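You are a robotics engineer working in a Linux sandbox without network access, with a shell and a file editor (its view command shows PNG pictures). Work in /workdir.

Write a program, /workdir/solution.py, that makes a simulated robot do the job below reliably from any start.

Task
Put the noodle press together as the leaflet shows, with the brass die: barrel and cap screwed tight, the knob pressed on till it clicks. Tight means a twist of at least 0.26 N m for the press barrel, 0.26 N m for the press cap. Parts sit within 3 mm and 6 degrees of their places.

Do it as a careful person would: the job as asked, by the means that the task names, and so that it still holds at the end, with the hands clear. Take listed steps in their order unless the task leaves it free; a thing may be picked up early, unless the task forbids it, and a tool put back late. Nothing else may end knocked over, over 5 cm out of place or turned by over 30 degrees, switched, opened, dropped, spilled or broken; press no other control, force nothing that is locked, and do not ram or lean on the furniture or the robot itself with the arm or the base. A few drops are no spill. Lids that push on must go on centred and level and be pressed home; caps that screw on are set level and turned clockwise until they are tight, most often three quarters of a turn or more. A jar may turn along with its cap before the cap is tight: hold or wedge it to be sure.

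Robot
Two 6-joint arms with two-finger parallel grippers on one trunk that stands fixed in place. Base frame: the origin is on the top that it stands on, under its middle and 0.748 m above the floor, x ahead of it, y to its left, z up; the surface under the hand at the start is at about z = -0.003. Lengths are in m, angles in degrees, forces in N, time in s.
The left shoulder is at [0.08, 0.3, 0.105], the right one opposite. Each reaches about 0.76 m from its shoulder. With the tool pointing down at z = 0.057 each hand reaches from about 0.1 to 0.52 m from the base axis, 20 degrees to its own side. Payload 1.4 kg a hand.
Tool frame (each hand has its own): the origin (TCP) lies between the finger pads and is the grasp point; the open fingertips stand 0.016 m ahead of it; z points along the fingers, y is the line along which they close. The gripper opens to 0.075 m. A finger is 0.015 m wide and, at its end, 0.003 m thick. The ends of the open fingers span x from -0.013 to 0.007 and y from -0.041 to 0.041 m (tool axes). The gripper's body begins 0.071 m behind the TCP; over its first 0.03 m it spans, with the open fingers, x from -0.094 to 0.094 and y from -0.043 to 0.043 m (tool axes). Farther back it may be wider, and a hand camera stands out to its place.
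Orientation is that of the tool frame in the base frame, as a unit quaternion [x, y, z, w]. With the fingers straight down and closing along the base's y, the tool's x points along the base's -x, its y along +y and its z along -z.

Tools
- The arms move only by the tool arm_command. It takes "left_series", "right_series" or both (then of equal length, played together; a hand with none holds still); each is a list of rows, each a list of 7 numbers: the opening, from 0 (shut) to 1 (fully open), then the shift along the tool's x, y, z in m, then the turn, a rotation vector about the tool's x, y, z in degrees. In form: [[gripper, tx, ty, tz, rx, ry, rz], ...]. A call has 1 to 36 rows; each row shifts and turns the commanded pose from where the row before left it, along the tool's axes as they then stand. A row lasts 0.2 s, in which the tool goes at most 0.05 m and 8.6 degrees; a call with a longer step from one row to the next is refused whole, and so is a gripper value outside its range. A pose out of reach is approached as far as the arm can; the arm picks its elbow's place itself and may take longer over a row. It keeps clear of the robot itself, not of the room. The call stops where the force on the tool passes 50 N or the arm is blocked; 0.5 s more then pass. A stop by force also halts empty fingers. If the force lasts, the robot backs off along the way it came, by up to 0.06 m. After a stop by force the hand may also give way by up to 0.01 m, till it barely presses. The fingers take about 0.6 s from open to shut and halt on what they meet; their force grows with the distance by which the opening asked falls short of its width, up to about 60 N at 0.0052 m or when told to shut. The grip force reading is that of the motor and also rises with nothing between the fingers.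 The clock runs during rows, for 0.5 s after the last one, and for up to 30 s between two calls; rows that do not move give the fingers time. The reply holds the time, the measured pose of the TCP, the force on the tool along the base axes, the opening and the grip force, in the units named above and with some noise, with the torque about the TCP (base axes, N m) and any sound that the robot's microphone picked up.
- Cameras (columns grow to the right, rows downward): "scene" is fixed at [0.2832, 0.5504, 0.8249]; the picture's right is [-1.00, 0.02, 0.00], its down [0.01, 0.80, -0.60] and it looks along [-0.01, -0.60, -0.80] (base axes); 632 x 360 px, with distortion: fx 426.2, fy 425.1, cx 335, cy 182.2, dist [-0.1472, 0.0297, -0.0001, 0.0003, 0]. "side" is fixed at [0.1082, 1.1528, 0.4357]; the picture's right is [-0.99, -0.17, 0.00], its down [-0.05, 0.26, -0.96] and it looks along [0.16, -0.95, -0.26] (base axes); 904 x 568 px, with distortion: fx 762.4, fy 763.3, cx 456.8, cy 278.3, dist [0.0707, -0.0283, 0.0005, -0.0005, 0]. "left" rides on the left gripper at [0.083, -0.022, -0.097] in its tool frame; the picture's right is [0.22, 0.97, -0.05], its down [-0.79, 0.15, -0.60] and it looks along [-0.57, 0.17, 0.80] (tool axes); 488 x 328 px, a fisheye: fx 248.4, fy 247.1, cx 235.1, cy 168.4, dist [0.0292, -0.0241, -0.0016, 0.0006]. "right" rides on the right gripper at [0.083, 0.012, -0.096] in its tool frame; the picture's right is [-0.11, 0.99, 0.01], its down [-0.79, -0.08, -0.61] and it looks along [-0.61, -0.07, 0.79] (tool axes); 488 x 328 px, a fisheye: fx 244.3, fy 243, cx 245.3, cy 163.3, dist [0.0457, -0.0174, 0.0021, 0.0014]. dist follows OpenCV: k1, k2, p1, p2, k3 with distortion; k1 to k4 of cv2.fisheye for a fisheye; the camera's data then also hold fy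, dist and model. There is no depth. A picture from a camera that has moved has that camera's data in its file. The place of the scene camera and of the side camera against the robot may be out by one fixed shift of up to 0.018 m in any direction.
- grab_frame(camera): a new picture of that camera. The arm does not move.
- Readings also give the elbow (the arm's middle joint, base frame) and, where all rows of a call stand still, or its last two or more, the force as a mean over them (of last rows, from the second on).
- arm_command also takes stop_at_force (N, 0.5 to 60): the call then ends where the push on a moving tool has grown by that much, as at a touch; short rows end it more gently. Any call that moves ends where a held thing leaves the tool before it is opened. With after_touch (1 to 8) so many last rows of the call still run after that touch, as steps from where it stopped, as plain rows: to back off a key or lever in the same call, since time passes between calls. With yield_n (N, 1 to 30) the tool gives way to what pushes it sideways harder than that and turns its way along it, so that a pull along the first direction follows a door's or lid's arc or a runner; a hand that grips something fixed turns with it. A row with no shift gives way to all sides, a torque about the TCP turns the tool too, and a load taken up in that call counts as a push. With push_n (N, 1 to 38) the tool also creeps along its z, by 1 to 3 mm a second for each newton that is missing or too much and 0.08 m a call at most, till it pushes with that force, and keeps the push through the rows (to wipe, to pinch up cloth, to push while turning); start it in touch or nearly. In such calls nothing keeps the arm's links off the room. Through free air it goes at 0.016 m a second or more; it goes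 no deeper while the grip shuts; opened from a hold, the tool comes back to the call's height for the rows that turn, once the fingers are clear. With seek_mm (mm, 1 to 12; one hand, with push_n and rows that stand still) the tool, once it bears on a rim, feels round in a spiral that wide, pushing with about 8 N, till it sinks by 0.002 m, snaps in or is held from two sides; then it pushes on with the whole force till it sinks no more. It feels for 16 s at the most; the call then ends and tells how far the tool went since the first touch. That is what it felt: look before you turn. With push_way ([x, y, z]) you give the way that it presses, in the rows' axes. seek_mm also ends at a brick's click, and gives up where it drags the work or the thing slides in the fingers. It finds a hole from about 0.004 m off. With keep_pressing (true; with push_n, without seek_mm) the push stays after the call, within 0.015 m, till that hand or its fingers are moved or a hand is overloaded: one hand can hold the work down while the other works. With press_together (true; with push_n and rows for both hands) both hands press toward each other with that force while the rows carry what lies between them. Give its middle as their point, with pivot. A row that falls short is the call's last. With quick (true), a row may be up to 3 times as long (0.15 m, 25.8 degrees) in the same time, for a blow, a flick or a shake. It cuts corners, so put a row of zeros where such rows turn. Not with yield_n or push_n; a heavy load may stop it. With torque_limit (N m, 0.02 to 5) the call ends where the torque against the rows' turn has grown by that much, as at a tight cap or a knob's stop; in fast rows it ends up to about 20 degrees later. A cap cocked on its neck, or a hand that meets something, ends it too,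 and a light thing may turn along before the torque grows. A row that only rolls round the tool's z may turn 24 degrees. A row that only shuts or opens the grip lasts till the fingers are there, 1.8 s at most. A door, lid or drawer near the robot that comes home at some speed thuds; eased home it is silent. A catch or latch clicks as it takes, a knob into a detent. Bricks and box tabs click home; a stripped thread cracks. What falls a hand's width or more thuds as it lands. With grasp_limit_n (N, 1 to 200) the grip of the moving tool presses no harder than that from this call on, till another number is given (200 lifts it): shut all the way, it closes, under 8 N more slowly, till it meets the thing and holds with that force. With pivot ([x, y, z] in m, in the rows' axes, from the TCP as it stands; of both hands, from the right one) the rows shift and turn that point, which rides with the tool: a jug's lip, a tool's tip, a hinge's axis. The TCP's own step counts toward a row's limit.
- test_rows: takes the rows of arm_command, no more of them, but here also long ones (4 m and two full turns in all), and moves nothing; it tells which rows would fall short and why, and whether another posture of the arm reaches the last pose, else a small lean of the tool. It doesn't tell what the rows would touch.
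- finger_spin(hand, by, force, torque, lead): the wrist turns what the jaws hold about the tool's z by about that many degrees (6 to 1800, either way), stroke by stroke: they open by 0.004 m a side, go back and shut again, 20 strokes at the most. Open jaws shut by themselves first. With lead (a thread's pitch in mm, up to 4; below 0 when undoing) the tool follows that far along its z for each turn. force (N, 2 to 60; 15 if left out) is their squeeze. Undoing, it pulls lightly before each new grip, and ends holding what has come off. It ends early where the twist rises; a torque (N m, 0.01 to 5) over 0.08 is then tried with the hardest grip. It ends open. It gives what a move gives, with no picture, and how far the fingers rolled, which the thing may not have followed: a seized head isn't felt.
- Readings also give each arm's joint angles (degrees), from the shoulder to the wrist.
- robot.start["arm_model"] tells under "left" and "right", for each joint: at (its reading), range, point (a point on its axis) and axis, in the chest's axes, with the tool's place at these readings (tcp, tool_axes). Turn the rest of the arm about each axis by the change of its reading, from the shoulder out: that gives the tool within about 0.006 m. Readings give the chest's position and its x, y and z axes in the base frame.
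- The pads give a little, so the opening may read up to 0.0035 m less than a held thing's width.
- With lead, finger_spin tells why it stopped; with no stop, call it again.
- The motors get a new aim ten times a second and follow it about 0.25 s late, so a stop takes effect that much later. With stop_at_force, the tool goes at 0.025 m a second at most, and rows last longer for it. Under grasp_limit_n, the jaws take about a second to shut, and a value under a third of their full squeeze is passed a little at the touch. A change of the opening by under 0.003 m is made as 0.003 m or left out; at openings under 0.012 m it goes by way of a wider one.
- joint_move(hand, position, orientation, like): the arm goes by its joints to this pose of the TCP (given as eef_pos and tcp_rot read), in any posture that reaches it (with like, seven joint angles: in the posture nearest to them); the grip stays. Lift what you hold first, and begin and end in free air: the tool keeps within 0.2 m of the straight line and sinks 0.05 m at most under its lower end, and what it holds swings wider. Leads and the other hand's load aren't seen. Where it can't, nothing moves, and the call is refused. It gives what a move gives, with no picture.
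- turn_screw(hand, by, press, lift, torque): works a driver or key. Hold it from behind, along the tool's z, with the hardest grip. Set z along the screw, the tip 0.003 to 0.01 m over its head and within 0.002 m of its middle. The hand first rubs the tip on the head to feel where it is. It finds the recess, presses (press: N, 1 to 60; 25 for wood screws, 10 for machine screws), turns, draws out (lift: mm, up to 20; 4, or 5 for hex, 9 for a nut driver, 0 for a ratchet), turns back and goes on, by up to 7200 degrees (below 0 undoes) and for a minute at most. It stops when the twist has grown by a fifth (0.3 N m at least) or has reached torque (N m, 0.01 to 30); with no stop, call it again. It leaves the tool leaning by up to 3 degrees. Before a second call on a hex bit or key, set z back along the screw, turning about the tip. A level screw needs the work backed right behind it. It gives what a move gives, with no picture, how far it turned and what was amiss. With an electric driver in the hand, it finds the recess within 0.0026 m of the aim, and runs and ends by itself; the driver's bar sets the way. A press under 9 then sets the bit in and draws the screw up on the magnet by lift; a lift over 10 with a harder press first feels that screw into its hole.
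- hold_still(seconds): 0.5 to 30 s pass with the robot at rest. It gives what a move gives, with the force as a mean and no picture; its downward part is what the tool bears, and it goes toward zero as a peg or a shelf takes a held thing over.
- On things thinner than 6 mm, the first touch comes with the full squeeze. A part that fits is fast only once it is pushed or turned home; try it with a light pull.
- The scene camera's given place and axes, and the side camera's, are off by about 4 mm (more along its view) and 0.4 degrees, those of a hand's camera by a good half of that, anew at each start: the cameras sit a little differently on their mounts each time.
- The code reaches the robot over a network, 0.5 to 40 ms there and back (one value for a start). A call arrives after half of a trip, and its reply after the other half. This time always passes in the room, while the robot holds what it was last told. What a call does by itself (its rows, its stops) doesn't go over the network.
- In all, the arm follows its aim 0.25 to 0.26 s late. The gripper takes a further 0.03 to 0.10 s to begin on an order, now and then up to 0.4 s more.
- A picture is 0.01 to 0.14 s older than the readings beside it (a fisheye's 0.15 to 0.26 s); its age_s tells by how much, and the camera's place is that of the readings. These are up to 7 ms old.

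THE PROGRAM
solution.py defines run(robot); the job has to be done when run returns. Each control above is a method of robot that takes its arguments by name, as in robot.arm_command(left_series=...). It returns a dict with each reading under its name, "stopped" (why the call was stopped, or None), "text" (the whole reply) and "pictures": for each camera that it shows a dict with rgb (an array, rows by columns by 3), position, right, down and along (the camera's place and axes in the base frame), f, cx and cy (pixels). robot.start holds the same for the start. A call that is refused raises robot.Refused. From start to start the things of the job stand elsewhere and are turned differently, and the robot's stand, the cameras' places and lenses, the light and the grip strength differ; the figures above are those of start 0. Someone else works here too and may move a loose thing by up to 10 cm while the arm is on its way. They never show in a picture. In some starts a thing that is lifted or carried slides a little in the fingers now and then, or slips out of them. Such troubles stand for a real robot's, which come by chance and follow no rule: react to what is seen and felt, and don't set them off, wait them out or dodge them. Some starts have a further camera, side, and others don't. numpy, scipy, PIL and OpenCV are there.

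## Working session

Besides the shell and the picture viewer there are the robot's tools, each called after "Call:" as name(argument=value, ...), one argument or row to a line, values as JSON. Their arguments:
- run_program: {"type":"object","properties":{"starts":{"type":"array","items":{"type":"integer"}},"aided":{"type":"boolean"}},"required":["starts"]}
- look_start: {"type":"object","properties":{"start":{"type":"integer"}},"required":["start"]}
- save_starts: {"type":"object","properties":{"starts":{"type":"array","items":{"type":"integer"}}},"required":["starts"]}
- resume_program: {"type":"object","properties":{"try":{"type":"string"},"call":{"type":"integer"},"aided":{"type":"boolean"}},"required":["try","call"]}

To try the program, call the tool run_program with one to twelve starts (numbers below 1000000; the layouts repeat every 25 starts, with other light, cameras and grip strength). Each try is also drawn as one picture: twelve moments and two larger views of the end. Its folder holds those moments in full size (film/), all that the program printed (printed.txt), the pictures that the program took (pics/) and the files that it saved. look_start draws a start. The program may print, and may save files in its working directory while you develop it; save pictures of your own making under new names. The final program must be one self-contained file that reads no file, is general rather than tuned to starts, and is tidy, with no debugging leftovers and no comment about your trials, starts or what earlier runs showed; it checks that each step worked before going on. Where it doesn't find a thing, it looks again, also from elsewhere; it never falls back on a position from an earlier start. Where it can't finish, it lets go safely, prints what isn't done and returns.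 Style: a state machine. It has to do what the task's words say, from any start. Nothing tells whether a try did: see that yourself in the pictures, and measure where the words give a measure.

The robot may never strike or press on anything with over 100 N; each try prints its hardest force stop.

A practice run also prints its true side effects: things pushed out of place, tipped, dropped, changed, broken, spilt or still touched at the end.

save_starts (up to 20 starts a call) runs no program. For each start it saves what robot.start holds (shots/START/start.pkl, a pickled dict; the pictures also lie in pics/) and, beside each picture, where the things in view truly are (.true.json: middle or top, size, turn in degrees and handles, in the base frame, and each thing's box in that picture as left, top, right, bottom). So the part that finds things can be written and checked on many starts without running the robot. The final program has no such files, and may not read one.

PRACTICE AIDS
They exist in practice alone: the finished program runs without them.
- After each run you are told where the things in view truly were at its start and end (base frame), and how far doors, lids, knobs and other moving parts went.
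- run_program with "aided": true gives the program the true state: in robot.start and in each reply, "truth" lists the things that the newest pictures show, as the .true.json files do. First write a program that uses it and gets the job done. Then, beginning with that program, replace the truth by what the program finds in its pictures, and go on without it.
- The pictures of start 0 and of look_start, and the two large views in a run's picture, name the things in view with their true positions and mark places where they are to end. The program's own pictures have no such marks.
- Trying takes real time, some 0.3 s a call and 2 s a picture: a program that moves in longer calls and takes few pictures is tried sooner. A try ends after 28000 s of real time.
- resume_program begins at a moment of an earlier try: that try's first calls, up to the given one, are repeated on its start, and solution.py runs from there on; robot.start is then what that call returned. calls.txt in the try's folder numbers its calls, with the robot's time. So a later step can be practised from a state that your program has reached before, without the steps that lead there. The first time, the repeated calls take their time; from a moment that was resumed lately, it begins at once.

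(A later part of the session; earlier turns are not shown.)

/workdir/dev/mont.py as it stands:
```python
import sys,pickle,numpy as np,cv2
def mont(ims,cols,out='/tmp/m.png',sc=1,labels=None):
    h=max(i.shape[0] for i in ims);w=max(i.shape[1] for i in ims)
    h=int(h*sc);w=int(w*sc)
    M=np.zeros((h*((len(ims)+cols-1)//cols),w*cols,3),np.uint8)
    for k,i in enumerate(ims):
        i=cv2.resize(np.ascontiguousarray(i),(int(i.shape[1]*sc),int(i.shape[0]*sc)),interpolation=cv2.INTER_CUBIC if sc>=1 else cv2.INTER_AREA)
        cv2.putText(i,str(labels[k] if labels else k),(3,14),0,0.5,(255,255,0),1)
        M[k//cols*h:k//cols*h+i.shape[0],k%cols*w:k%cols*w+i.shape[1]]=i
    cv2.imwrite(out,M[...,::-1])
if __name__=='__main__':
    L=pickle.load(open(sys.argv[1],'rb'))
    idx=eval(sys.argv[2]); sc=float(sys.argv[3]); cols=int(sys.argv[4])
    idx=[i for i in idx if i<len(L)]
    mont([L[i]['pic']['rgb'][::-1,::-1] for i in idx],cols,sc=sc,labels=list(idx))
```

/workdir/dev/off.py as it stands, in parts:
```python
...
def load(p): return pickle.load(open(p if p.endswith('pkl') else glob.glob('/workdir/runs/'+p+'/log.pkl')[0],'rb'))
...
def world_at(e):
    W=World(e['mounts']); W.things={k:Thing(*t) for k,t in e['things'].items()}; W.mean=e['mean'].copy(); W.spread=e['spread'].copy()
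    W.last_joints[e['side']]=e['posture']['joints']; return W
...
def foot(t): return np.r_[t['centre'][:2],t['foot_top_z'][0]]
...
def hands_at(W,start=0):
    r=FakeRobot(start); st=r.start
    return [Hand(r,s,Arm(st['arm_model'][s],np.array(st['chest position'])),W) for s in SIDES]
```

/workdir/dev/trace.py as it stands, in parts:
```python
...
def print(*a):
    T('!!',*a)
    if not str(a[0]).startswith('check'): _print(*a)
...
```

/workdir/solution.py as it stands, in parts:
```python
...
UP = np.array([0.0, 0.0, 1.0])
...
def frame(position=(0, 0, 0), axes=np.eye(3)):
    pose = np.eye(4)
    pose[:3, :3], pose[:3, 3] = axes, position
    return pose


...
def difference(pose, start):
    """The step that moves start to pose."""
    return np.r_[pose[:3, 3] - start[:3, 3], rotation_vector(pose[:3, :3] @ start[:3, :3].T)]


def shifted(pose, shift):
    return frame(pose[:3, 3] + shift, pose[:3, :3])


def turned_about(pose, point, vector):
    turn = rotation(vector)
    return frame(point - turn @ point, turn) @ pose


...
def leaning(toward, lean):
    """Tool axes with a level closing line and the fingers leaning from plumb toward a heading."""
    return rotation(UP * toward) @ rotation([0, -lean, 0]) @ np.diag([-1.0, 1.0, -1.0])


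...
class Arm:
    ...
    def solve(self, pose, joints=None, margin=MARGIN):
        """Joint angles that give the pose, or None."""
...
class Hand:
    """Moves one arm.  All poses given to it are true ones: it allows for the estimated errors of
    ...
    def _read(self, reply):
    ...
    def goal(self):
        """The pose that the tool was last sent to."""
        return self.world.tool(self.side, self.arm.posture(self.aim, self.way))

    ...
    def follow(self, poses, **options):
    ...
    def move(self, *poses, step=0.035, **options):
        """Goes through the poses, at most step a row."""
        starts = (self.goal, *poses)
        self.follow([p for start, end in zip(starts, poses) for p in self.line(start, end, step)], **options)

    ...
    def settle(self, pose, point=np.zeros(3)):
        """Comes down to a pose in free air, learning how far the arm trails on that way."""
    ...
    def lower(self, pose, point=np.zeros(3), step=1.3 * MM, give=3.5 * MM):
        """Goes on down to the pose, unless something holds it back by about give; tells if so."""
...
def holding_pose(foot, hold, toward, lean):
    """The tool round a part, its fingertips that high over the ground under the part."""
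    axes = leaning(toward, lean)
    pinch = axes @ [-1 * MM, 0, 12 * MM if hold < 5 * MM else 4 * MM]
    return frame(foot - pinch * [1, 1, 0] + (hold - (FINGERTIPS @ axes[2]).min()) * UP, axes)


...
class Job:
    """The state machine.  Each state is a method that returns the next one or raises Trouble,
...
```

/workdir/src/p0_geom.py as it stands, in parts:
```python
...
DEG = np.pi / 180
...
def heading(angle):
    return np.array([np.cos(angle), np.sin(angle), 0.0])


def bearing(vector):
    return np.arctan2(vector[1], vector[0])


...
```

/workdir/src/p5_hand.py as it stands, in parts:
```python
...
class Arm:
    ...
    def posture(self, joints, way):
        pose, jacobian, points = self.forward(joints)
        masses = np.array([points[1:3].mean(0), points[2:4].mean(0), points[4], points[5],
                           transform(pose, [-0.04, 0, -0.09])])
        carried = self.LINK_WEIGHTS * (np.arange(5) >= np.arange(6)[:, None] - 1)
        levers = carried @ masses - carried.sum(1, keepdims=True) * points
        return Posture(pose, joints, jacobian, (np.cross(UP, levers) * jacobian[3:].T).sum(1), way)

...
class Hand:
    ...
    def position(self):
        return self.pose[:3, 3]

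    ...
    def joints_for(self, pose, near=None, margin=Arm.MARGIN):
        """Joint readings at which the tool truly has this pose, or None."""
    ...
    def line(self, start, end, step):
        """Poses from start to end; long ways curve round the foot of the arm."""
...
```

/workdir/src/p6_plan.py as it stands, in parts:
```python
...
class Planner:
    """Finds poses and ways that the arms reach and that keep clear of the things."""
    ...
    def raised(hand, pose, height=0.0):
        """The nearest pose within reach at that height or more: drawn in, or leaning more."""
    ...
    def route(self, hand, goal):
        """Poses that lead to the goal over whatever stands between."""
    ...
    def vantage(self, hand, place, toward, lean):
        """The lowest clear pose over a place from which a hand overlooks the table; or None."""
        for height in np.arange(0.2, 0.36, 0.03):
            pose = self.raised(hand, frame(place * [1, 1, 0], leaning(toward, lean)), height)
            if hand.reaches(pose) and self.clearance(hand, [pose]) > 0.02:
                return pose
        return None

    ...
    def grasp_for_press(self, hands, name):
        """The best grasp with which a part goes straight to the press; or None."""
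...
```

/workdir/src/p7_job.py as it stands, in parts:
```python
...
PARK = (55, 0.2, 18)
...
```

```bash
cd /workdir/dev && cat > t12.py <<'E'
from off import *
L=load('023_start24'); e=L[-1]; W=world_at(e)
print(W.things.keys(), W.position('knob'))
hands=hands_at(W,24); h=hands[1]; P=Planner(W)
def post(outward,distance,lean):
    toward = outward * DEG * np.sign(h.arm.foot[1])
    return P.vantage(h, h.arm.foot + distance * heading(toward), toward, lean * DEG)
park=post(*PARK); q=h.joints_for(park); h.aim=q; h.posture=h.arm.posture(q,h.way)
print('foot',h.arm.foot,'range',h.arm.low/DEG,h.arm.high/DEG,'park',q/DEG)
place=W.position('knob')
for toward in h.bearing(place)+np.array([0,35,-35])*DEG:
    pose=P.vantage(h, place - 0.1 * heading(toward), toward, 16 * DEG)
    print(pose[:3,3], h.joints_for(pose)/DEG)
    rt=P.route(h,P.raised(h,pose))
    starts=(h.goal,*rt); path=[h.aim]
    for s,en in zip(starts,rt):
        for p in h.line(s,en,0.035):
            j=h.joints_for(p,path[-1]); print('   ',p[:3,3],None if j is None else j/DEG)
            if j is not None: path.append(j)
g=P.grasp_for_press(hands,'knob'); print(g)
E
python3 t12.py
```

```text
dict_keys(['stand', 'barrel', 'piston', 'cap', 'knob', 'die']) [ 0.22 -0.3  -0.  ]
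foot [ 0.06 -0.3   0.  ] range [-148.  -88.    2.  -88.    2. -118.] [173. 118. 175.  88. 178. 118.] park [-54.06 -19.5  103.69  76.84  91.75  -2.47]
[ 0.12 -0.3   0.2 ] [ -2.96 -65.03 118.72  85.46  89.25  -5.16]
    [ 0.17 -0.46  0.2 ] [-54.06 -19.5  103.69  76.84  91.75  -2.47]
    [ 0.18 -0.44  0.2 ] [-47.93 -24.83 107.14  76.3   91.74  -2.43]
    [ 0.18 -0.41  0.2 ] [-41.79 -30.14 110.14  76.17  91.74  -2.37]
    [ 0.18 -0.39  0.2 ] [-35.63 -35.41 112.71  76.45  91.76  -2.3 ]
    [ 0.18 -0.37  0.2 ] [-29.46 -40.64 114.82  77.12  91.78  -2.22]
    [ 0.17 -0.35  0.2 ] [-23.26 -45.8  116.5   78.17  91.84  -2.11]
    [ 0.16 -0.33  0.2 ] [-16.99 -50.85 117.73  79.57  91.93  -1.95]
    [ 0.15 -0.32  0.2 ] [-10.5  -55.77 118.51  81.28  92.18  -1.62]
    [ 0.13 -0.31  0.2 ] [ -2.73 -60.49 118.83  83.31  93.24  -0.3 ]
    [ 0.12 -0.3   0.2 ] [ -2.95 -65.04 118.73  85.43  89.22  -5.14]
    [ 0.12 -0.3   0.2 ] [ -2.73 -65.02 118.72  85.48  89.43  -5.  ]
[ 0.16 -0.38  0.2 ] [-36.23 -50.68 119.06  81.47  76.55 -73.58]
    [ 0.17 -0.46  0.2 ] [-54.06 -19.5  103.69  76.84  91.75  -2.47]
    [ 0.17 -0.46  0.2 ] [-51.96 -21.79 105.27  76.2   91.51  -6.82]
    [ 0.18 -0.45  0.2 ] [-49.88 -24.11 106.8   75.67  91.19 -11.2 ]
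    [ 0.18 -0.44  0.2 ] [-47.85 -26.45 108.29  75.26  90.76 -15.62]
    [ 0.17 -0.44  0.2 ] [-45.86 -28.8  109.72  74.98  90.23 -20.08]
    [ 0.17 -0.43  0.2 ] [-43.95 -31.16 111.07  74.83  89.6  -24.59]
    [ 0.17 -0.42  0.2 ] [-42.12 -33.52 112.36  74.83  88.86 -29.18]
    [ 0.17 -0.42  0.2 ] [-40.41 -35.87 113.56  74.98  88.   -33.87]
    [ 0.17 -0.41  0.2 ] [-38.83 -38.2  114.67  75.29  87.   -38.67]
    [ 0.17 -0.4   0.2 ] [-37.44 -40.49 115.68  75.77  85.86 -43.63]
    [ 0.17 -0.4   0.2 ] [-36.28 -42.73 116.6   76.44  84.53 -48.79]
    [ 0.17 -0.39  0.2 ] [-35.44 -44.9  117.4   77.3   83.   -54.23]
    [ 0.16 -0.39  0.2 ] [-35.03 -46.98 118.08  78.38  81.21 -60.05]
    [ 0.16 -0.38  0.2 ] [-35.2  -48.92 118.64  79.74  79.1  -66.41]
    [ 0.16 -0.38  0.2 ] [-36.22 -50.68 119.07  81.46  76.55 -73.57]
    [ 0.16 -0.38  0.2 ] [-36.21 -50.68 119.06  81.45  76.55 -73.56]
[ 0.16 -0.23  0.2 ] [ 38.3  -50.65 119.16  81.66 106.76  69.54]
    [ 0.17 -0.46  0.2 ] [-54.06 -19.5  103.69  76.84  91.75  -2.47]
    [ 0.2  -0.43  0.2 ] [-43.99 -23.51 106.44  75.81  92.17   5.2 ]
    [ 0.21 -0.4   0.2 ] [-33.79 -27.59 109.05  75.12  92.9   13.01]
    [ 0.22 -0.36  0.2 ] [-23.41 -31.71 111.45  74.85  93.95  20.99]
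    [ 0.22 -0.33  0.2 ] [-12.73 -35.83 113.62  75.02  95.34  29.2 ]
    [ 0.21 -0.29  0.2 ] [ -1.62 -39.88 115.51  75.7   97.15  37.8 ]
    [ 0.2  -0.27  0.2 ] [ 10.19 -43.79 117.09  76.93  99.48  47.01]
    [ 0.18 -0.24  0.2 ] [ 23.16 -47.44 118.32  78.82 102.54  57.26]
    [ 0.16 -0.23  0.2 ] [ 38.2  -50.64 119.16  81.66 106.7   69.44]
    [ 0.16 -0.23  0.2 ] [ 38.29 -50.65 119.16  81.66 106.76  69.53]
Grasp(hand=<off.Hand object at 0x7f5c12ef0d70>, foot=array([ 0.22, -0.3 , -0.  ]), hold=np.float64(0.013000000000000001), toward=np.float64(-1.8370464937097455), lean=np.float64(0.767944870877505), opening=0.075, cost=np.float64(13.455760799546193))
```

```bash
cd /workdir && python3 dev/stats.py '023_*' | cut -c1-260; grep -h gomiss runs/023_*/trace.txt | awk '{print $2,$3}' | python3 -c "
import sys,numpy as np
a=np.loadtxt(sys.stdin); print(len(a),np.percentile(a,[50,90,97,100],axis=0))"; grep -h '^!!' runs/023_*/trace.txt | sort | uniq -c
```

```text
023_start1 barrel 1178 stand 0 slid 3 last 38 41 41 43 67 70; cap 1163 stand 8 slid 12 last 39 39 42 41 50 62; snap ['17.5'] pecks [1, 1, 1, 1, 1]
023_start11 barrel 958 stand 0 slid 0 last 33 32 39 37 80 86; cap 943 stand 0 slid 0 last 33 33 37 36 55 56; snap ['13.3'] pecks [1, 1, 1, 1, 2]
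023_start12 barrel 1303 stand 0 slid 0 last 26 27 33 33 76 75; cap 1304 stand 0 slid 0 last 41 45 45 45 86 83; snap ['10.7'] pecks [1, 2, 1, 1, 1]
023_start2 barrel 1023 stand 0 slid 0 last 52 52 50 49 70 69; cap 1022 stand 1 slid 1 last 35 33 34 70 69; snap ['5.7'] pecks [1, 1, 1, 1, 1]
023_start24 barrel 1059 stand 0 slid 0 last 37 44 42 45 83 88; cap 1073 stand 0 slid 0 last 35 43 43 44 88 85; snap [] pecks [1, 1, 2, 1, 0]
023_start3 barrel 1001 stand 0 slid 1 last 28 36 39 39 72 65; cap 986 stand 1 slid 1 last 41 44 46 43 88 84; snap ['18.1'] pecks [1, 1, 2, 1, 1]
023_start4 barrel 1069 stand 2 slid 2 last 42 42 45 42 84 85; cap 1068 stand 1 slid 0 last 27 28 29 30 73 81; snap ['16.9'] pecks [1, 1, 1, 1, 1]
023_start41 barrel 1154 stand 1 slid 3 last 37 45 47 55 55; cap 1145 stand 1 slid 1 last 28 29 29 54 52; snap ['2.2'] pecks [1, 1, 7, 1, 1]
023_start44 barrel 1116 stand 0 slid 1 last 50 48 51 52 53 51; cap 1116 stand 1 slid 1 last 29 36 38 40 55 54; snap ['9.9'] pecks [1, 1, 1, 1, 1]
023_start48 barrel 966 stand 1 slid 1 last 33 37 40 38 62 57; cap 953 stand 0 slid 0 last 23 23 46 103 101; snap ['6.4'] pecks [1, 1, 1, 1, 1]
362 [[ 3.     0.7  ]
 [ 5.6    1.5  ]
 [ 8.502  2.   ]
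 [12.6    2.9  ]]
      1 !! CARRY: the cap has slipped out of the fingers
      1 !! Not done: knob.
     10 !! PLAN: the right hand cannot reach its goal
      1 !! TAKE: the cap is not where it was
      1 !! TAKE: the die is not where it was
      9 !! The press is together.
```

```bash
cd /workdir && awk '/^== TAKE \[.piston/,/^== PLAN \[.cap/' runs/023_start41/trace.txt | grep -v '^        \.' | cut -c1-210
```

```text
== TAKE ['piston'] right call 392 t 498.4 right hold 84 swing 0 lean 54 cost 3.3 r 0.35
   gomiss 2.5 0.7
   pic48 piston 0.87/0.8/101 0.88/0.8/103 [ 0.3 -0.3 -0.3  0.1  0.   0. ] at [ 381.4 -172.1    6.4] ([0.383, -0.176], [0.004, 0.136], -106.0, 0) 
   pic49 piston 0.86/0.8/108 0.87/0.8/109 [ 0.2  0.3 -0.1  0.  -0.  -0. ] at [ 381.6 -171.8    6.4] ([0.383, -0.176], [0.004, 0.136], -106.0, 0) 
   settle [ 1.7  0.8 -0.1  0.3 -0.4 -0.2] [ 1.7  0.8 -0.1  0.3 -0.4 -0.2]
   pic50 piston 0.88/0.7/131 0.88/0.7/131 [ 0.   0.2 -0.7  0.  -0.1 -0. ] at [ 381.6 -171.6    5.7] ([0.383, -0.176], [0.004, 0.136], -106.0, 0) 
   lower False [ -17.2 -214.6    3.4   -0.1   -0.1] miss [-0.4 -0.2 -0.5  0.1 -0.1 -0. ] [ 0.1 -0.4  2.2]
   gap 9.2 size 1.025
   pic51 piston 0.89/0.5/110 0.89/0.5/113 [ 0.   0.1  0.9  0.2 -0.2  0. ] at [ 378.8 -172.4   25.9] ([0.381, -0.177], [0.023, 0.156], -107.0, 1) 
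== CARRY ['piston'] right call 414 t 520.4 
   gomiss 9.3 1.5
   pic52 piston 0.93/0.5/115 0.93/0.5/117 [ 0.1  0.1 -0.2  0.2 -0.3  0. ] at [346.1  -9.  203.3] ([0.351, -0.011], [0.199, 0.333], -83.0, 2) 
   pic52 stand 0.77/0.1/32 0.86/0.1/33 [-0.9  1.1  0.4  0.   0.   0. ] at [398.5  49.6   2.5] ([0.402, 0.046], [0.0, 0.099], -107.0, 0) 
   pic53 piston 0.91/0.5/116 0.91/0.5/118 [ 0.  -0.  -0.1 -0.  -0.1  0. ] at [399.1  50.9 204.7] ([0.404, 0.048], [0.201, 0.334], -116.0, 1) 
   pic53 stand 0.00/0.0/-inf [0. 0. 0. 0. 0. 0.] at [398.6  49.6   2.5] ([0.402, 0.046], [0.0, 0.099], -107.0, 0) 
   pic54 piston 0.97/0.5/119 0.96/0.5/120 [ 0.   0.1 -0.1  0.2 -0.1  0. ] at [401.8  46.3 203.7] ([0.405, 0.047], [0.2, 0.334], -48.0, 2) 
   pic54 stand 0.00/0.0/-inf [0. 0. 0. 0. 0. 0.] at [398.6  49.7   2.4] ([0.402, 0.046], [0.0, 0.099], -107.0, 0) 
== INSERT ['piston'] right call 420 t 533.7 
   settle [ 3.   3.6  8.8  1.5 -1.1 -0.4] [ 4.6  4.1  8.8  1.8 -1.5 -0.6]
   pic55 piston 0.89/0.5/114 0.92/0.5/116 [ 0.2  0.2 -0.1  0.2 -0.2  0. ] at [399.8  49.4 192.6] ([0.404, 0.048], [0.189, 0.322], -82.0, 2) 
   pic55 stand 0.00/0.0/-inf [0. 0. 0. 0. 0. 0.] at [398.6  49.7   2.4] ([0.402, 0.046], [0.0, 0.099], -107.0, 0) 
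   lower True [  0.3   0.1 177.7  -0.3  -0.4] miss [  1.    0.2 -17.1  -0.4   0.3   0.2] [1.7 1.1 4.3]
   settle [-1.2 -0.7 -1.7 -0.6  0.6  0.2] [ 2.8  3.2  7.   1.2 -0.9 -0.4]
   pic56 piston 0.82/0.5/105 0.84/0.5/105 [ 0.5  0.4 -0.3  0.4 -0.4  0. ] at [396.7  47.7 191.6] ([0.402, 0.046], [0.187, 0.322], -82.0, 2) 
   pic56 stand 0.00/0.0/-inf [0. 0. 0. 0. 0. 0.] at [398.6  49.7   2.3] ([0.402, 0.046], [0.0, 0.099], -107.0, 0) 
   lower True [  1.8   0.7 189.5  -0.7  -0.6] miss [ -1.   -1.  -29.3  -0.6   0.7   0.3] [-3.8 -5.  -7.2]
   settle [ 0.9  1.4  1.6  0.3 -0.3  0.3] [ 3.6  4.6  8.6  1.5 -1.2 -0.1]
   pic57 piston 0.83/0.5/107 0.85/0.5/109 [ 0.5  0.4 -0.4  0.4 -0.5 -0. ] at [400.5  50.7 192. ] ([0.405, 0.049], [0.188, 0.323], -82.0, 3) 
   pic57 stand 0.00/0.0/-inf [0. 0. 0. 0. 0. 0.] at [398.7  49.7   2.3] ([0.402, 0.046], [0.0, 0.099], -107.0, 0) 
   lower True [  3.6   1.9 188.9  -0.5  -0.4] miss [ -1.1  -0.4 -28.7  -0.5   0.5   0.3] [-4.8 -3.4 -6.3]
   settle [-0.3  0.3 -0.7  0.  -0.   0.4] [ 3.4  4.9  7.9  1.5 -1.2  0.3]
   pic58 piston 0.85/0.5/107 0.82/0.5/106 [ 0.2  0.2 -0.3  0.2 -0.2 -0. ] at [397.5  47.8 193.3] ([0.402, 0.047], [0.189, 0.325], -82.0, 3) 
   pic58 stand 0.00/0.0/-inf [0. 0. 0. 0. 0. 0.] at [398.7  49.7   2.3] ([0.402, 0.046], [0.0, 0.099], -107.0, 0) 
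   lower True [  0.2  -0.6 173.9  -0.9  -1. ] miss [ -0.1  -0.1 -13.2  -1.    0.9   0.1] [6.3 4.2 1.5]
   settle [ 4.5  4.4 -5.2 -0.8  0.7  0. ] [ 4.4  5.3  2.7  0.7 -0.5  0.3]
   pic59 piston 0.89/0.5/112 0.89/0.5/112 [-0.4 -0.3  0.3 -0.   0.  -0. ] at [398.8  49.3 193.2] ([0.404, 0.049], [0.19, 0.326], -81.0, 4) 
   pic59 stand 0.00/0.0/-inf [0. 0. 0. 0. 0. 0.] at [398.7  49.7   2.3] ([0.402, 0.046], [0.0, 0.099], -107.0, 0) 
   lower True [  5.2   4.8 179.   -0.5  -0.8] miss [ -1.7  -1.6 -18.5  -0.8   0.5  -0.1] [3.4 4.  6.6]
   settle [ 4.2  2.   5.3  0.5 -0.8 -0.3] [ 5.   4.1  8.   1.2 -1.3  0. ]
   pic60 piston 0.84/0.5/108 0.83/0.5/106 [ 0.1  0.  -0.   0.1 -0.1 -0. ] at [397.6  50.6 194.5] ([0.403, 0.049], [0.191, 0.326], -81.0, 3) 
   pic60 stand 0.00/0.0/-inf [0. 0. 0. 0. 0. 0.] at [398.7  49.7   2.3] ([0.402, 0.046], [0.0, 0.099], -107.0, 0) 
   lower True [  0.3   1.4 188.3  -0.1  -0.1] miss [ -0.5  -0.4 -28.   -0.1   0.1  -0.1] [0.5 1.5 0.3]
   settle [-0.2 -0.3  0.1  0.  -0.1  0.2] [ 4.8  3.9  8.1  1.2 -1.4  0.3]
   pic61 piston 0.89/0.5/113 0.88/0.5/113 [ 0.1  0.1 -0.1  0.2 -0.2 -0. ] at [400.8  49.1 192.8] ([0.405, 0.049], [0.189, 0.324], -81.0, 4) 
   pic61 stand 0.00/0.0/-inf [0. 0. 0. 0. 0. 0.] at [398.7  49.7   2.3] ([0.402, 0.046], [0.0, 0.099], -107.0, 0) 
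   lower False [  2.   -1.5 160.9   0.4   0.4] miss [-0.9 -0.4  0.1  0.4 -0.4  0.3] [5.3 5.8 2.4]
   lower False [ 1.6 -0.8 99.5 -0.2 -0.3] miss [-0.2  0.3 -5.7 -0.3  0.2  0.2] [0.1 0.8 6.9]
== RELEASE ['piston'] right call 540 t 625.2 
== CHECK ['piston'] right call 545 t 633.0 
   gomiss 12.6 1.6
   gomiss 3.2 1.1
   pic62 stand 0.84/0.3/94 0.84/0.3/94 [ 2.8 -0.9  0.3  0.   0.   0.6] at [401.5  48.8   2.6] ([0.402, 0.046], [0.0, 0.099], -107.0, 0) 
   pic62 piston 0.80/0.4/42 0.78/0.4/42 [ 0.1 -0.1 -0.  -0.   0.1 -0. ] at [401.4  48.4 104.5] ([0.402, 0.046], [0.102, 0.234], -81.0, 0) 
   check piston [-0.3  0.3 -0.8  0.  -0.1  0. ] ([0.402, 0.046], [0.102, 0.234], -81.0, 0) ([0.402, 0.046], [0.0, 0.099], -107.0, 0)
== PLAN ['cap'] left call 549 t 644.9 
```

```bash
cd /workdir && awk '/^== INSERT \[.piston/,/^== RELEASE \[.piston/' runs/023_start41/trace.txt | grep -v 'pic' | cut -c1-130 | head -60; grep -h '^   settle' runs/023_*/trace.txt | tr -d '[]' | awk '{print $2,$3,$4,$8,$9,$10}' | python3 -c "
import sys,numpy as np
a=np.loadtxt(sys.stdin); print(len(a)); print(np.percentile(a,[0,1,5,50,95,99,100],axis=0))"
```

```text
== INSERT ['piston'] right call 420 t 533.7 
   settle [ 3.   3.6  8.8  1.5 -1.1 -0.4] [ 4.6  4.1  8.8  1.8 -1.5 -0.6]
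        . [  1.7  -0.2 184.5  -0.2  -0. ] [ 3.   2.5 -0.2] [-0.08  0.02  0.05] lag -0.4
        . [  1.2  -0.5 183.5  -0.1   0.1] [5.  4.3 2.5] [-0.06  0.04  0.07] lag 0.2
        . [  0.4   0.3 181.5   0.    0.1] [4.4 4.2 3. ] [-0.1   0.07  0.04] lag -0.5
        . [  1.   -0.9 180.1  -0.    0. ] [5.6 4.5 3.3] [-0.08  0.06  0.06] lag -0.8
        . [  0.4  -0.  178.9   0.    0.1] [5.3 4.1 3.2] [-0.08  0.06  0.04] lag -0.7
        . [  0.4   0.1 178.7  -0.    0. ] [4.7 4.4 2.9] [-0.11  0.08  0.03] lag 0.3
        . [  1.2  -0.8 178.3  -0.2  -0.2] [4. 3. 5.] [-0.16  0.11  0.  ] lag 1.2
        . [  0.6   0.  178.2  -0.2  -0.2] [3.8 3.7 5.6] [-0.12  0.08  0.04] lag 2.4
        . [  0.6   0.1 177.8  -0.4  -0.3] [1.7 2.9 4.8] [-0.19  0.16  0.03] lag 3.2
        . [  0.3   0.1 177.7  -0.3  -0.4] [1.7 1.1 4.3] [-0.17  0.13  0.03] lag 4.3
   lower True [  0.3   0.1 177.7  -0.3  -0.4] miss [  1.    0.2 -17.1  -0.4   0.3   0.2] [1.7 1.1 4.3]
   settle [-1.2 -0.7 -1.7 -0.6  0.6  0.2] [ 2.8  3.2  7.   1.2 -0.9 -0.4]
        . [  1.8   0.7 189.5  -0.7  -0.6] [-3.8 -5.  -7.2] [ 0.01 -0.09  0.02] lag 4.7
   lower True [  1.8   0.7 189.5  -0.7  -0.6] miss [ -1.   -1.  -29.3  -0.6   0.7   0.3] [-3.8 -5.  -7.2]
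   settle [ 0.9  1.4  1.6  0.3 -0.3  0.3] [ 3.6  4.6  8.6  1.5 -1.2 -0.1]
        . [  3.6   1.9 188.9  -0.5  -0.4] [-4.8 -3.4 -6.3] [-0.03 -0.05 -0.03] lag 4.1
   lower True [  3.6   1.9 188.9  -0.5  -0.4] miss [ -1.1  -0.4 -28.7  -0.5   0.5   0.3] [-4.8 -3.4 -6.3]
   settle [-0.3  0.3 -0.7  0.  -0.   0.4] [ 3.4  4.9  7.9  1.5 -1.2  0.3]
        . [ -1.1  -2.2 184.4   0.3   0.1] [4.7 5.3 2.6] [-0.09  0.04 -0.06] lag -0.4
        . [ -2.   -2.2 182.4   0.3   0.2] [4.4 5.1 2.3] [-0.06  0.04 -0.05] lag -0.8
        . [ -0.9  -2.  181.    0.3   0.1] [4.7 5.4 2.8] [-0.09  0.05 -0.05] lag -0.9
        . [ -1.4  -1.5 179.7   0.2   0.1] [4.2 4.5 3.2] [-0.1   0.05 -0.01] lag -1.1
        . [ -1.7  -2.3 178.8   0.2   0.1] [4.6 4.6 2.7] [-0.06  0.05 -0.03] lag -0.8
        . [ -1.2  -1.9 178.5   0.1   0. ] [4.2 3.9 3.3] [-0.07  0.06 -0.04] lag 0.1
        . [ -1.   -1.7 178.3  -0.   -0.2] [5.1 4.9 3.6] [-0.11  0.08 -0.04] lag 1.2
        . [ -1.   -1.8 178.   -0.1  -0.2] [4.4 4.1 4.6] [-0.17  0.12 -0.02] lag 2.2
        . [ -0.8  -1.7 177.8  -0.3  -0.4] [3.4 3.2 4.9] [-0.18  0.16  0.  ] lag 3.3
        . [  1.3  -1.5 174.9  -0.4  -0.5] [5.  5.9 3.1] [-0.02  0.01 -0.06] lag 1.5
        . [  0.7  -0.8 173.9  -0.5  -0.6] [4.8 5.6 3.3] [-0.01  0.   -0.03] lag 1.8
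        . [  0.6  -0.9 173.8  -0.7  -0.8] [5.1 6.3 3.6] [ 0.03  0.01 -0.01] lag 3.0
        . [  0.2  -0.6 173.9  -0.9  -1. ] [6.3 4.2 1.5] [ 0.05  0.02 -0.02] lag 4.3
   lower True [  0.2  -0.6 173.9  -0.9  -1. ] miss [ -0.1  -0.1 -13.2  -1.    0.9   0.1] [6.3 4.2 1.5]
   settle [ 4.5  4.4 -5.2 -0.8  0.7  0. ] [ 4.4  5.3  2.7  0.7 -0.5  0.3]
        . [  0.5   0.4 182.6   0.9   0.8] [-3.7 -2.2 -4.4] [-0.04  0.04 -0.03] lag -2.5
        . [  1.4   0.8 182.    0.9   0.7] [1.1 0.6 1.9] [-0.05  0.07 -0.05] lag -1.8
        . [  3.5   1.3 180.9   0.8   0.6] [-0.6  0.4 -0.4] [-0.05  0.03 -0.04] lag -1.6
        . [  4.6   3.2 179.9   0.7   0.4] [0.9 1.6 1. ] [-0.1   0.08 -0.06] lag -1.3
        . [  5.8   4.7 179.7   0.4   0.1] [3.5 3.3 5.9] [-0.16  0.09 -0.07] lag -0.3
        . [  5.4   5.  179.8   0.1  -0.1] [3.6 4.2 6. ] [-0.1   0.07 -0.03] lag 1.1
        . [  5.6   4.6 179.5  -0.   -0.3] [3.4 2.6 5.8] [-0.09  0.07 -0.02] lag 2.2
        . [  5.2   5.  179.3  -0.3  -0.5] [3.3 4.  5.4] [-0.06  0.07 -0.03] lag 3.2
        . [  5.2   4.8 179.   -0.5  -0.8] [3.4 4.  6.6] [-0.13  0.04 -0.06] lag 4.2
   lower True [  5.2   4.8 179.   -0.5  -0.8] miss [ -1.7  -1.6 -18.5  -0.8   0.5  -0.1] [3.4 4.  6.6]
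   settle [ 4.2  2.   5.3  0.5 -0.8 -0.3] [ 5.   4.1  8.   1.2 -1.3  0. ]
        . [  0.3   1.4 188.3  -0.1  -0.1] [0.5 1.5 0.3] [0.01 0.06 0.  ] lag 3.6
   lower True [  0.3   1.4 188.3  -0.1  -0.1] miss [ -0.5  -0.4 -28.   -0.1   0.1  -0.1] [0.5 1.5 0.3]
   settle [-0.2 -0.3  0.1  0.  -0.1  0.2] [ 4.8  3.9  8.1  1.2 -1.4  0.3]
        . [  2.3  -1.4 182.6   0.3   0.3] [3.1 3.4 0. ] [-0.05  0.08 -0.05] lag -2.3
        . [  1.6  -1.3 181.6   0.4   0.3] [4.4 5.6 3.3] [-0.05  0.08 -0.04] lag -1.6
        . [  1.9  -0.9 181.9   0.3   0.2] [4.5 5.4 3.5] [-0.06  0.08 -0.04] lag -0.2
        . [  1.7  -2.  179.9   0.4   0.4] [4.9 4.7 3.8] [-0.07  0.06 -0.04] lag -1.1
        . [  1.6  -1.3 178.9   0.3   0.3] [5.9 4.8 3.2] [-0.06  0.05 -0.03] lag -0.8
        . [  2.2  -1.3 177.2   0.4   0.4] [4.6 5.5 2.6] [-0.04  0.07 -0.02] lag -1.2
        . [  1.5  -1.4 176.4   0.3   0.3] [4.7 5.1 2.8] [-0.05  0.07 -0.06] lag -0.8
        . [  2.   -1.4 174.5   0.4   0.4] [4.8 5.9 3.8] [-0.05  0.08 -0.06] lag -1.4
        . [  1.4  -1.3 173.9   0.3   0.3] [5.8 5.8 2.7] [-0.1   0.07 -0.08] lag -0.8
        . [  2.1  -1.1 173.3   0.3   0.3] [5.  5.7 3.4] [-0.05  0.04 -0.05] lag -0.2
        . [  1.   -1.4 171.2   0.3   0.4] [4.6 4.8 4. ] [-0.03  0.06 -0.02] lag -1.0
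344
[[-5.2   -5.4   -6.8   -6.    -9.1   -4.3  ]
 [-4.328 -4.657 -5.114 -4.257 -6.671 -2.942]
 [-2.2   -2.8   -2.885 -2.27  -3.8   -1.6  ]
 [ 0.2   -0.     0.     1.7    0.2    1.   ]
 [ 2.985  2.785  4.3    5.3    3.5    8.785]
 [ 4.957  4.171  6.828  7.085  4.6   11.657]
 [ 6.1    6.     8.9    8.4    5.3   12.   ]]
```

```bash
cd /workdir/dev && cat show.py; python3 show.py 023_start41 "[52,53,54,55]" 2 1
```

```text
from off import *
# show.py RUN idx cols scale [raw]
L=load(sys.argv[1]); idx=[i for i in eval(sys.argv[2]) if i<len(L)]; cols=int(sys.argv[3]); sc=float(sys.argv[4]); mode=sys.argv[5] if len(sys.argv)>5 else ''
ims=[];lab=[]
for i in idx:
    e=L[i]; W=world_at(e); v=mkview(e,W)
    if 'after' in e: W.mean=e['after']; W.things={k:Thing(*t) for k,t in e.get('things_after',e['things']).items()}
    for names in ([[]] if 'r' in mode else [[],None] if 'b' in mode else [None]):
        im=draw(W,v,names,sc=sc,flip=False)
        if 'c' in mode:
            c=v.project(transform(inverse(W.mount(e['side'])),np.array([0,0,.015]))); w=100 if 'C' not in mode else 70
            x0=int(max(0,c[0]-w)*sc); y0=int(max(0,c[1]-w)*sc); im=im[y0:y0+int(2*w*sc),x0:x0+int(2*w*sc)]
        ims.append(im[::-1,::-1]); lab.append(i)
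mont(ims,cols,labels=lab)
```

View /tmp/m.png

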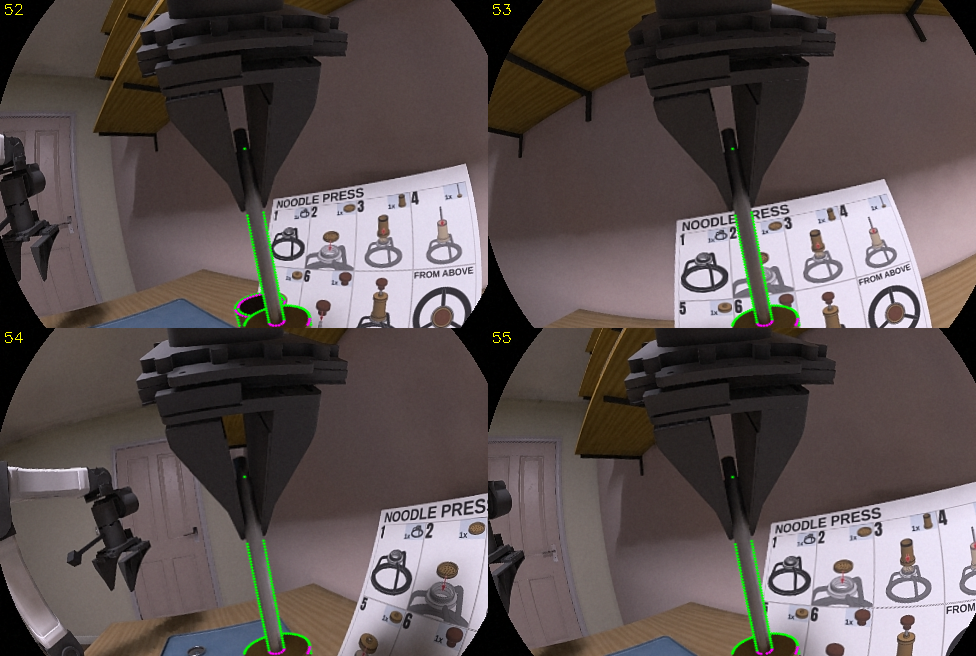

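```bash
cd /workdir && ls runs/023_start41; sed -n '436,452p' runs/023_start41/calls.txt | cut -c1-260
```

```text
calls.txt
film
film.png
log.pkl
pics
printed.txt
solution.py
trace.txt
436 548.3 s arm_command
437 549.8 s arm_command
438 550.7 s arm_command
439 551.5 s arm_command
440 552.2 s arm_command
441 552.9 s arm_command
442 552.9 s grab_frame
443 553.8 s arm_command
444 555.1 s arm_command
445 555.8 s arm_command
446 556.6 s arm_command
447 557.3 s arm_command
448 558.0 s arm_command
449 558.0 s grab_frame
450 558.9 s arm_command
451 560.2 s arm_command
452 561.0 s arm_command
```

```bash
cd /workdir && cat > dev/ex5.py <<'E'
np.set_printoptions(suppress=True, precision=2, linewidth=190)
OUT=open('trace.txt','w')
K6=np.array([1e3,1e3,1e3,57.3,57.3,57.3])
def T(*a): print(*a,file=OUT); OUT.flush()
_sd=Hand._send
def _sd2(s,*a,**k):
    _sd(s,*a,**k)
    qc=s.arm.solve(s.command,s.posture.joints,-3*DEG)
    T('  z %.1f'%(s.goal[2,3]*1e3),'miss',(difference(s.pose,s.goal)*K6).round(1),'trim',(s.trim*K6).round(1),'jlag',((s.posture.joints-qc)/DEG).round(2),'dq',((s.posture.joints-getattr(s,'pq',0))/DEG).round(2),s.force)
    s.pq=s.posture.joints
Hand._send=_sd2
def run(robot):
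    j=Job(robot)
    for hand,foot,hold,lean in ((j.hands[1],[.4,.048,.19],.084,54),(j.hands[1],[.4,-.1,.235],.013,36),(j.hands[0],[.38,.1,.235],.0015,30)):
        foot=np.array(foot); pose=holding_pose(foot,hold,hand.bearing(foot),lean*DEG)
        T('== pose',hand.side,foot,lean)
        toward = hand.bearing(hand.position)
        hand.move(frame(hand.arm.foot + 0.3 * heading(toward) + 0.24 * UP, leaning(toward, 36 * DEG)))
        hand.move(turned_about(shifted(pose,.012*UP),foot,25*DEG*UP),step=.02,rest=2)
        for k in range(3):
            T('settle'); hand.settle(pose)
            T('wait'); hand._read(robot.hold_still(seconds=2)); hand.follow([hand.goal],rest=0)
            T('lower'); r=hand.lower(shifted(pose,-.012*UP)); T('  ->',r)
        hand.move(frame(hand.arm.foot + 0.3 * heading(0) + 0.24 * UP, leaning(0, 36 * DEG)))
E
cat src/p*.py dev/ex5.py > solution.py
```

```text
(no output)
```

Call:
run_program(
  starts=[41],
  aided=true,
)

```text
start 41: the program ran to its end; ended at 154 s after 144 calls; force stops 0; side effects: none; picture: runs/024_start41/film.png
truly, at the start (base frame, m): press stand middle [0.401, 0.049, 0.049], turned -106.0 degrees; brass die middle [0.311, 0.341, 0.008], turned 103.0 degrees; press piston middle [0.383, -0.176, 0.07], turned -106.0 degrees; press barrel middle [0.435, 0.311, 0.051], turned 74.0 degrees; press cap middle [0.251, -0.149, 0.014], turned -38.0 degrees; wooden knob middle [0.201, -0.296, 0.023], turned -37.0 degrees; blue tray middle [0.389, 0.383, 0.006], turned -98.0 degrees; blue tray middle [0.316, -0.255, 0.006], turned -92.0 degrees; star die middle [0.325, 0.432, 0.008], turned 172.0 degrees; noodle press leaflet middle [0.64, 0.013, 0.132], turned -95.0 degrees
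truly, at the end (base frame, m): press stand middle [0.401, 0.049, 0.049], turned -106.0 degrees; brass die middle [0.311, 0.341, 0.008], turned 103.0 degrees; press piston middle [0.383, -0.176, 0.07], turned -106.0 degrees; press barrel middle [0.435, 0.311, 0.051], turned 74.0 degrees; press cap middle [0.251, -0.149, 0.014], turned -38.0 degrees; wooden knob middle [0.201, -0.296, 0.023], turned -37.0 degrees; blue tray middle [0.316, -0.255, 0.006], turned -92.0 degrees; blue tray middle [0.389, 0.383, 0.006], turned -98.0 degrees; star die middle [0.325, 0.432, 0.008], turned 172.0 degrees; noodle press leaflet middle [0.64, 0.013, 0.132], turned -95.0 degrees
```

```bash
cd /workdir && head -52 runs/024_start41/trace.txt | tr -s ' ' | cut -c1-230
```

```text
== pose right [0.4 0.05 0.19] 54
 z 240.0 miss [-1.9 0.7 0.2 0.5 0.8 -0.3] trim [0. 0. 0. 0. 0. 0.] jlag [-0.1 0.4 -0.71 1.13 -0.3 0.48] dq [ 0.49 -12.32 92.95 64.18 89.7 0.48] [ 2.6 -0.8 3.4]
 z 299.6 miss [ 3.4 0.1 2.7 0.4 -0.7 -0.9] trim [0. 0. 0. 0. 0. 0.] jlag [-0.04 -0.11 -0.02 -0.84 0.72 0.49] dq [ 38.09 33.31 -41.29 -7.2 -24.4 -20.19] [-4.6 -2.7 -4.9]
settle
 z 293.6 miss [-0.5 -1.2 -4. -0.9 0.5 0.5] trim [0. 0. 0. 0. 0. 0.] jlag [-0.12 0.38 -0.23 0.87 -0.35 -0.57] dq [ 6.97 -5.86 11.22 -7.97 24.35 19.13] [5.1 3.3 3.9]
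 z 292.1 miss [-0.6 0.1 -0.3 -0.2 0.1 -0.1] trim [ 0.5 1.2 4. 0.9 -0.5 -0.5] jlag [-0. 0.49 -0.47 1.21 -0.18 -0.49] dq [ 0.24 -0.44 0.61 -0.97 0.53 0.66] [4.1 2.9 4.1]
 z 290.6 miss [ 1. 0.2 0.4 0.1 -0. -0.3] trim [ 0.8 1.1 4.1 0.9 -0.5 -0.5] jlag [-0.09 0.48 -0.39 0.84 -0.1 -0.29] dq [-0.13 -0.13 0.59 -0.75 0.05 0.17] [3.1 3.2 4.1]
 z 289.1 miss [ 0.1 -0.4 0. 0.1 0. -0.3] trim [ 0.4 1. 3.9 0.9 -0.5 -0.5] jlag [-0.12 0.29 -0.09 0.72 -0.17 -0.28] dq [ 0.01 -0.49 1.11 -0.62 -0.04 0.03] [3.9 3.5 4.3]
 z 287.6 miss [-0.1 -0.8 1. 0.2 -0. -0.3] trim [ 0.3 1.2 3.9 0.9 -0.5 -0.5] jlag [-0.17 0.21 -0.19 0.85 -0.21 -0.31] dq [-0.02 -0.23 0.46 -0.29 -0.02 -0.01] [3.9 4.3 3.9]
wait
 z 287.6 miss [-0.2 0.1 1. 0.3 -0.1 -0.2] trim [ 0.4 1.5 3.5 0.9 -0.5 -0.5] jlag [-0.11 0.13 -0.06 0.63 -0.23 -0.33] dq [ 0.09 -0.04 0.18 -0.31 0.01 0. ] [3.3 3.5 2.8]
lower
 z 286.4 miss [ 0.3 0. 0.8 0.2 -0.1 -0.3] trim [ 0.4 1.5 3.5 0.9 -0.5 -0.5] jlag [-0.15 0.26 -0.23 0.74 -0.18 -0.31] dq [-0.04 -0.01 0.3 -0.22 0.05 0.02] [4. 2.7 4.4]
 z 285.2 miss [ 0.4 -0.1 0.3 0.2 -0.1 -0.3] trim [ 0.2 1.5 3.5 0.9 -0.5 -0.5] jlag [-0.18 0.29 -0.2 0.73 -0.21 -0.33] dq [-0.02 -0.12 0.53 -0.35 -0.02 -0.01] [5.1 4.7 4.3]
 z 284.0 miss [-0.5 0.3 0.6 0.2 0. -0.2] trim [ 0.1 1.6 3.5 0.9 -0.5 -0.5] jlag [-0.12 0.36 -0.42 0.98 -0.27 -0.33] dq [ 0.09 -0.09 0.27 -0.09 -0.05 0.01] [4.7 4. 5.2]
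 z 282.8 miss [-0.7 -0.2 0.9 0.2 -0. -0.3] trim [ 0.3 1.4 3.5 0.9 -0.5 -0.5] jlag [-0.08 0.2 -0.25 0.92 -0.19 -0.29] dq [-0.01 -0.27 0.61 -0.38 0.05 0.01] [4.2 4.7 3.7]
 z 281.6 miss [ 0.3 -0.1 1.4 0.2 -0.1 -0.3] trim [ 0.7 1.5 3.5 0.9 -0.5 -0.5] jlag [-0.14 0.29 -0.43 0.94 -0.22 -0.3 ] dq [-0.09 0.04 0.18 -0.29 -0.06 -0.02] [3.5 4. 4. ]
 z 280.4 miss [ 0.8 -0.2 0.2 0.2 0. -0.4] trim [ 0.6 1.5 3.5 0.9 -0.5 -0.5] jlag [-0.19 0.38 -0.34 0.88 -0.16 -0.25] dq [-0.03 -0.04 0.55 -0.39 0.07 0.06] [3.4 3.5 3.3]
 z 279.2 miss [-0. 0.6 0.6 0.2 -0.1 -0.3] trim [ 0.2 1.6 3.5 0.9 -0.5 -0.5] jlag [-0.1 0.38 -0.38 0.83 -0.19 -0.31] dq [ 0.14 -0.17 0.48 -0.39 0.01 -0.03] [5.1 3.8 3.9]
 z 278.0 miss [-0.5 -0.4 1. 0.2 -0.1 -0.3] trim [ 0.2 1.3 3.5 0.9 -0.5 -0.5] jlag [-0.1 0.21 -0.26 0.88 -0.14 -0.28] dq [-0.03 -0.34 0.62 -0.28 0.02 0.01] [4.1 4.1 3.7]
 z 276.8 miss [-0.2 -0.2 2.2 0.3 -0.1 -0.3] trim [ 0.4 1.5 3.5 0.9 -0.5 -0.5] jlag [-0.11 0.2 -0.44 0.94 -0.18 -0.29] dq [-0.02 -0.05 0.16 -0.24 -0.05 -0.02] [4.4 2.8 4.2]
 z 275.6 miss [-0.1 0.2 1.9 0.2 -0.1 -0.3] trim [ 0.6 1.5 3.5 0.9 -0.5 -0.5] jlag [-0.08 0.36 -0.66 1.13 -0.17 -0.3 ] dq [ 0.03 0.08 0.17 -0.12 0. -0.01] [3.5 3.5 4.2]
 -> False
settle
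 z 293.6 miss [ 1.9 2.5 3.7 0.9 -0.7 -0.3] trim [ 0.6 1.4 3.5 0.9 -0.5 -0.5] jlag [-0.04 0.37 -0.48 0.03 -0.15 -0.26] dq [ 0.02 1.94 -6.72 3.87 0.01 0.03] [4.1 3. 3.4]
 z 292.1 miss [ 0.7 0.9 0.8 0.4 -0.2 -0.3] trim [-1.2 -1.1 -0.2 0. 0.1 -0.2] jlag [ 0.03 0.33 -0.35 -0.43 0.08 0.05] dq [-0.03 -0.23 0.87 0.07 0.01 -0.01] [4. 4. 2.9]
 z 290.6 miss [-0.9 -1.9 -1.8 -0.1 0.3 -0.3] trim [-1.6 -1.6 -0.5 0. 0.1 -0.2] jlag [-0.09 0.11 0.04 0.01 -0.01 0.05] dq [-0.13 -0.58 1.31 -0.12 -0.11 -0.01] [3.7 4.4 4. ]
 z 289.1 miss [-1. -1.9 -1.8 -0.2 0.4 -0.3] trim [-1.1 -0.7 0.2 0. 0.1 -0.2] jlag [-0.12 -0.01 0.23 0.15 -0.03 -0. ] dq [ 0.02 0.03 0.18 -0.02 0.03 -0.02] [1.3 1.7 0.8]
 z 287.6 miss [-1.2 -1.6 -0.8 -0.3 0.4 -0.3] trim [-0.6 0.3 0.9 0. 0.1 -0.2] jlag [-0.1 -0.15 0.29 0.29 0. -0.02] dq [ 0.06 0.03 0.04 -0.01 0.06 0. ] [1.2 1.4 3. ]
wait
 z 287.6 miss [-1.2 -1.3 0.1 -0.2 0.4 -0.3] trim [ 0. 1.1 1.2 0. 0.1 -0.2] jlag [-0.1 -0.38 0.51 0.21 -0.05 -0.02] dq [ 0.01 0.05 -0.22 0.07 -0.04 0.01] [-4.4 -4.6 -4.7]
lower
 z 286.4 miss [-0.9 -1.8 1.4 -0.2 0.4 -0.4] trim [ 0. 1.1 1.2 0. 0.1 -0.2] jlag [-0.16 -0.29 0.08 0.53 -0.02 -0.02] dq [-0.06 -0.05 0.05 -0.02 0.02 0.01] [ 1.3 -0.5 1.4]
 -> True
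settle
 z 293.6 miss [ 1. 0.3 0. -0.1 0.3 -0.3] trim [ 0. 1.1 1.2 0. 0.1 -0.2] jlag [-0.17 0.17 -0.11 0.17 -0.1 -0.04] dq [-0.01 1.34 -3.14 1.72 -0.08 -0.02] [4. 3.8 4.2]
 z 292.1 miss [-1.6 -1.7 -1.9 -0.5 0.6 -0.3] trim [-1. 0.7 1.2 0.1 -0.2 0.1] jlag [-0.14 0.25 -0.31 1.09 0.08 0.25] dq [ 0.07 -0.71 1.43 -0.25 0.06 0.01] [4.4 3.3 3.9]
 z 290.6 miss [-1.7 -0.8 0.4 -0.4 0.5 -0.2] trim [-0.1 1.6 1.9 0.1 -0.2 0.1] jlag [-0.03 0.05 -0.3 1.06 0.14 0.25] dq [ 0.1 -0. -0.04 -0.17 0.06 -0.01] [-2.4 -5. -3.6]
 z 289.1 miss [-0.4 -0.5 2.4 -0.1 0.2 -0.2] trim [ 0.7 1.9 1.7 0.1 -0.2 0.1] jlag [-0.08 -0.05 -0.43 0.92 0.12 0.23] dq [-0.11 -0.08 0.26 -0.55 -0.07 -0.04] [1.2 0.6 1.9]
 z 287.6 miss [ 0.3 -0.3 -0.4 -0.3 0.3 -0.3] trim [ 0.9 2.2 1. 0.1 -0.2 0.1] jlag [-0.1 0.05 -0.22 0.85 0.2 0.25] dq [-0.01 -0.07 0.99 -0.67 0.09 0.02] [2.6 1.8 2.6]
wait
 z 287.6 miss [ 0.1 0.4 -0.1 -0.1 0.3 -0.3] trim [ 0.8 2.3 1.1 0.1 -0.2 0.1] jlag [-0.07 0.01 -0.11 0.65 0.15 0.29] dq [ 0.06 -0.02 0.05 -0.16 -0.03 0.05] [1.4 1.2 1.9]
lower
 z 286.4 miss [ 0.3 0.4 -0.8 -0.3 0.5 -0.3] trim [ 0.8 2.3 1.1 0.1 -0.2 0.1] jlag [-0.1 0.24 -0.41 0.96 0.1 0.26] dq [-0.03 0.09 0.18 -0.02 -0.05 -0.03] [2.3 2.8 2.9]
 z 285.2 miss [ 0.6 0.4 -2.1 -0.3 0.5 -0.3] trim [ 0.7 2.1 1.1 0.1 -0.2 0.1] jlag [-0.13 0.25 -0.12 0.71 0.06 0.25] dq [-0.04 -0.19 0.83 -0.61 -0.05 -0.02] [3. 2.9 4.2]
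 z 284.0 miss [ 0.5 0. -2.5 -0.3 0.5 -0.3] trim [ 0.4 1.9 1.1 0.1 -0.2 0.1] jlag [-0.17 0.21 0.03 0.59 0.02 0.22] dq [-0.03 -0.26 0.73 -0.47 -0.03 -0.02] [3.9 3.8 3.6]
 z 282.8 miss [-0.3 0.3 -1.9 -0.3 0.5 -0.3] trim [ 0.1 1.9 1.1 0.1 -0.2 0.1] jlag [-0.07 0.24 -0.16 0.76 0.11 0.27] dq [ 0.13 -0.14 0.32 -0.17 0.11 0.06] [4.1 4.2 3.5]
 z 281.6 miss [-0. 0.2 -2.9 -0.4 0.5 -0.3] trim [ 0.3 1.7 1.1 0.1 -0.2 0.1] jlag [-0.06 0.2 0.11 0.55 0.16 0.29] dq [-0.03 -0.17 0.73 -0.54 0.01 -0. ] [3.6 4.2 4.8]
 z 280.4 miss [ 0.5 0.3 -1.7 -0.3 0.5 -0.3] trim [ 0.3 1.6 1.1 0.1 -0.2 0.1] jlag [-0.1 0.36 -0.33 0.76 0.12 0.25] dq [-0.05 0.02 0.03 -0.13 -0.04 -0.04] [3.8 3.6 3.9]
 z 279.2 miss [-0. -0.7 -2.5 -0.4 0.6 -0.3] trim [ 0.1 1.4 1.1 0.1 -0.2 0.1] jlag [-0.15 0.23 -0.06 0.75 0.11 0.27] dq [-0.05 -0.33 0.81 -0.35 -0.01 0.03] [3.8 4.5 4.3]
 z 278.0 miss [-0.3 0.5 -2.3 -0.3 0.5 -0.3] trim [ 0.1 1.7 1.1 0.1 -0.2 0.1] jlag [-0.04 0.26 -0.09 0.67 0.14 0.28] dq [ 0.14 -0.02 0.33 -0.39 0.06 0.03] [3.7 3.4 3.8]
 z 276.8 miss [-0.4 0.1 -1.6 -0.4 0.5 -0.3] trim [ 0.3 1.5 1.1 0.1 -0.2 0.1] jlag [-0.03 0.32 -0.39 0.96 0.15 0.29] dq [-0.03 -0.07 0.17 -0.04 -0.03 -0.02] [3.9 3.3 4.1]
```

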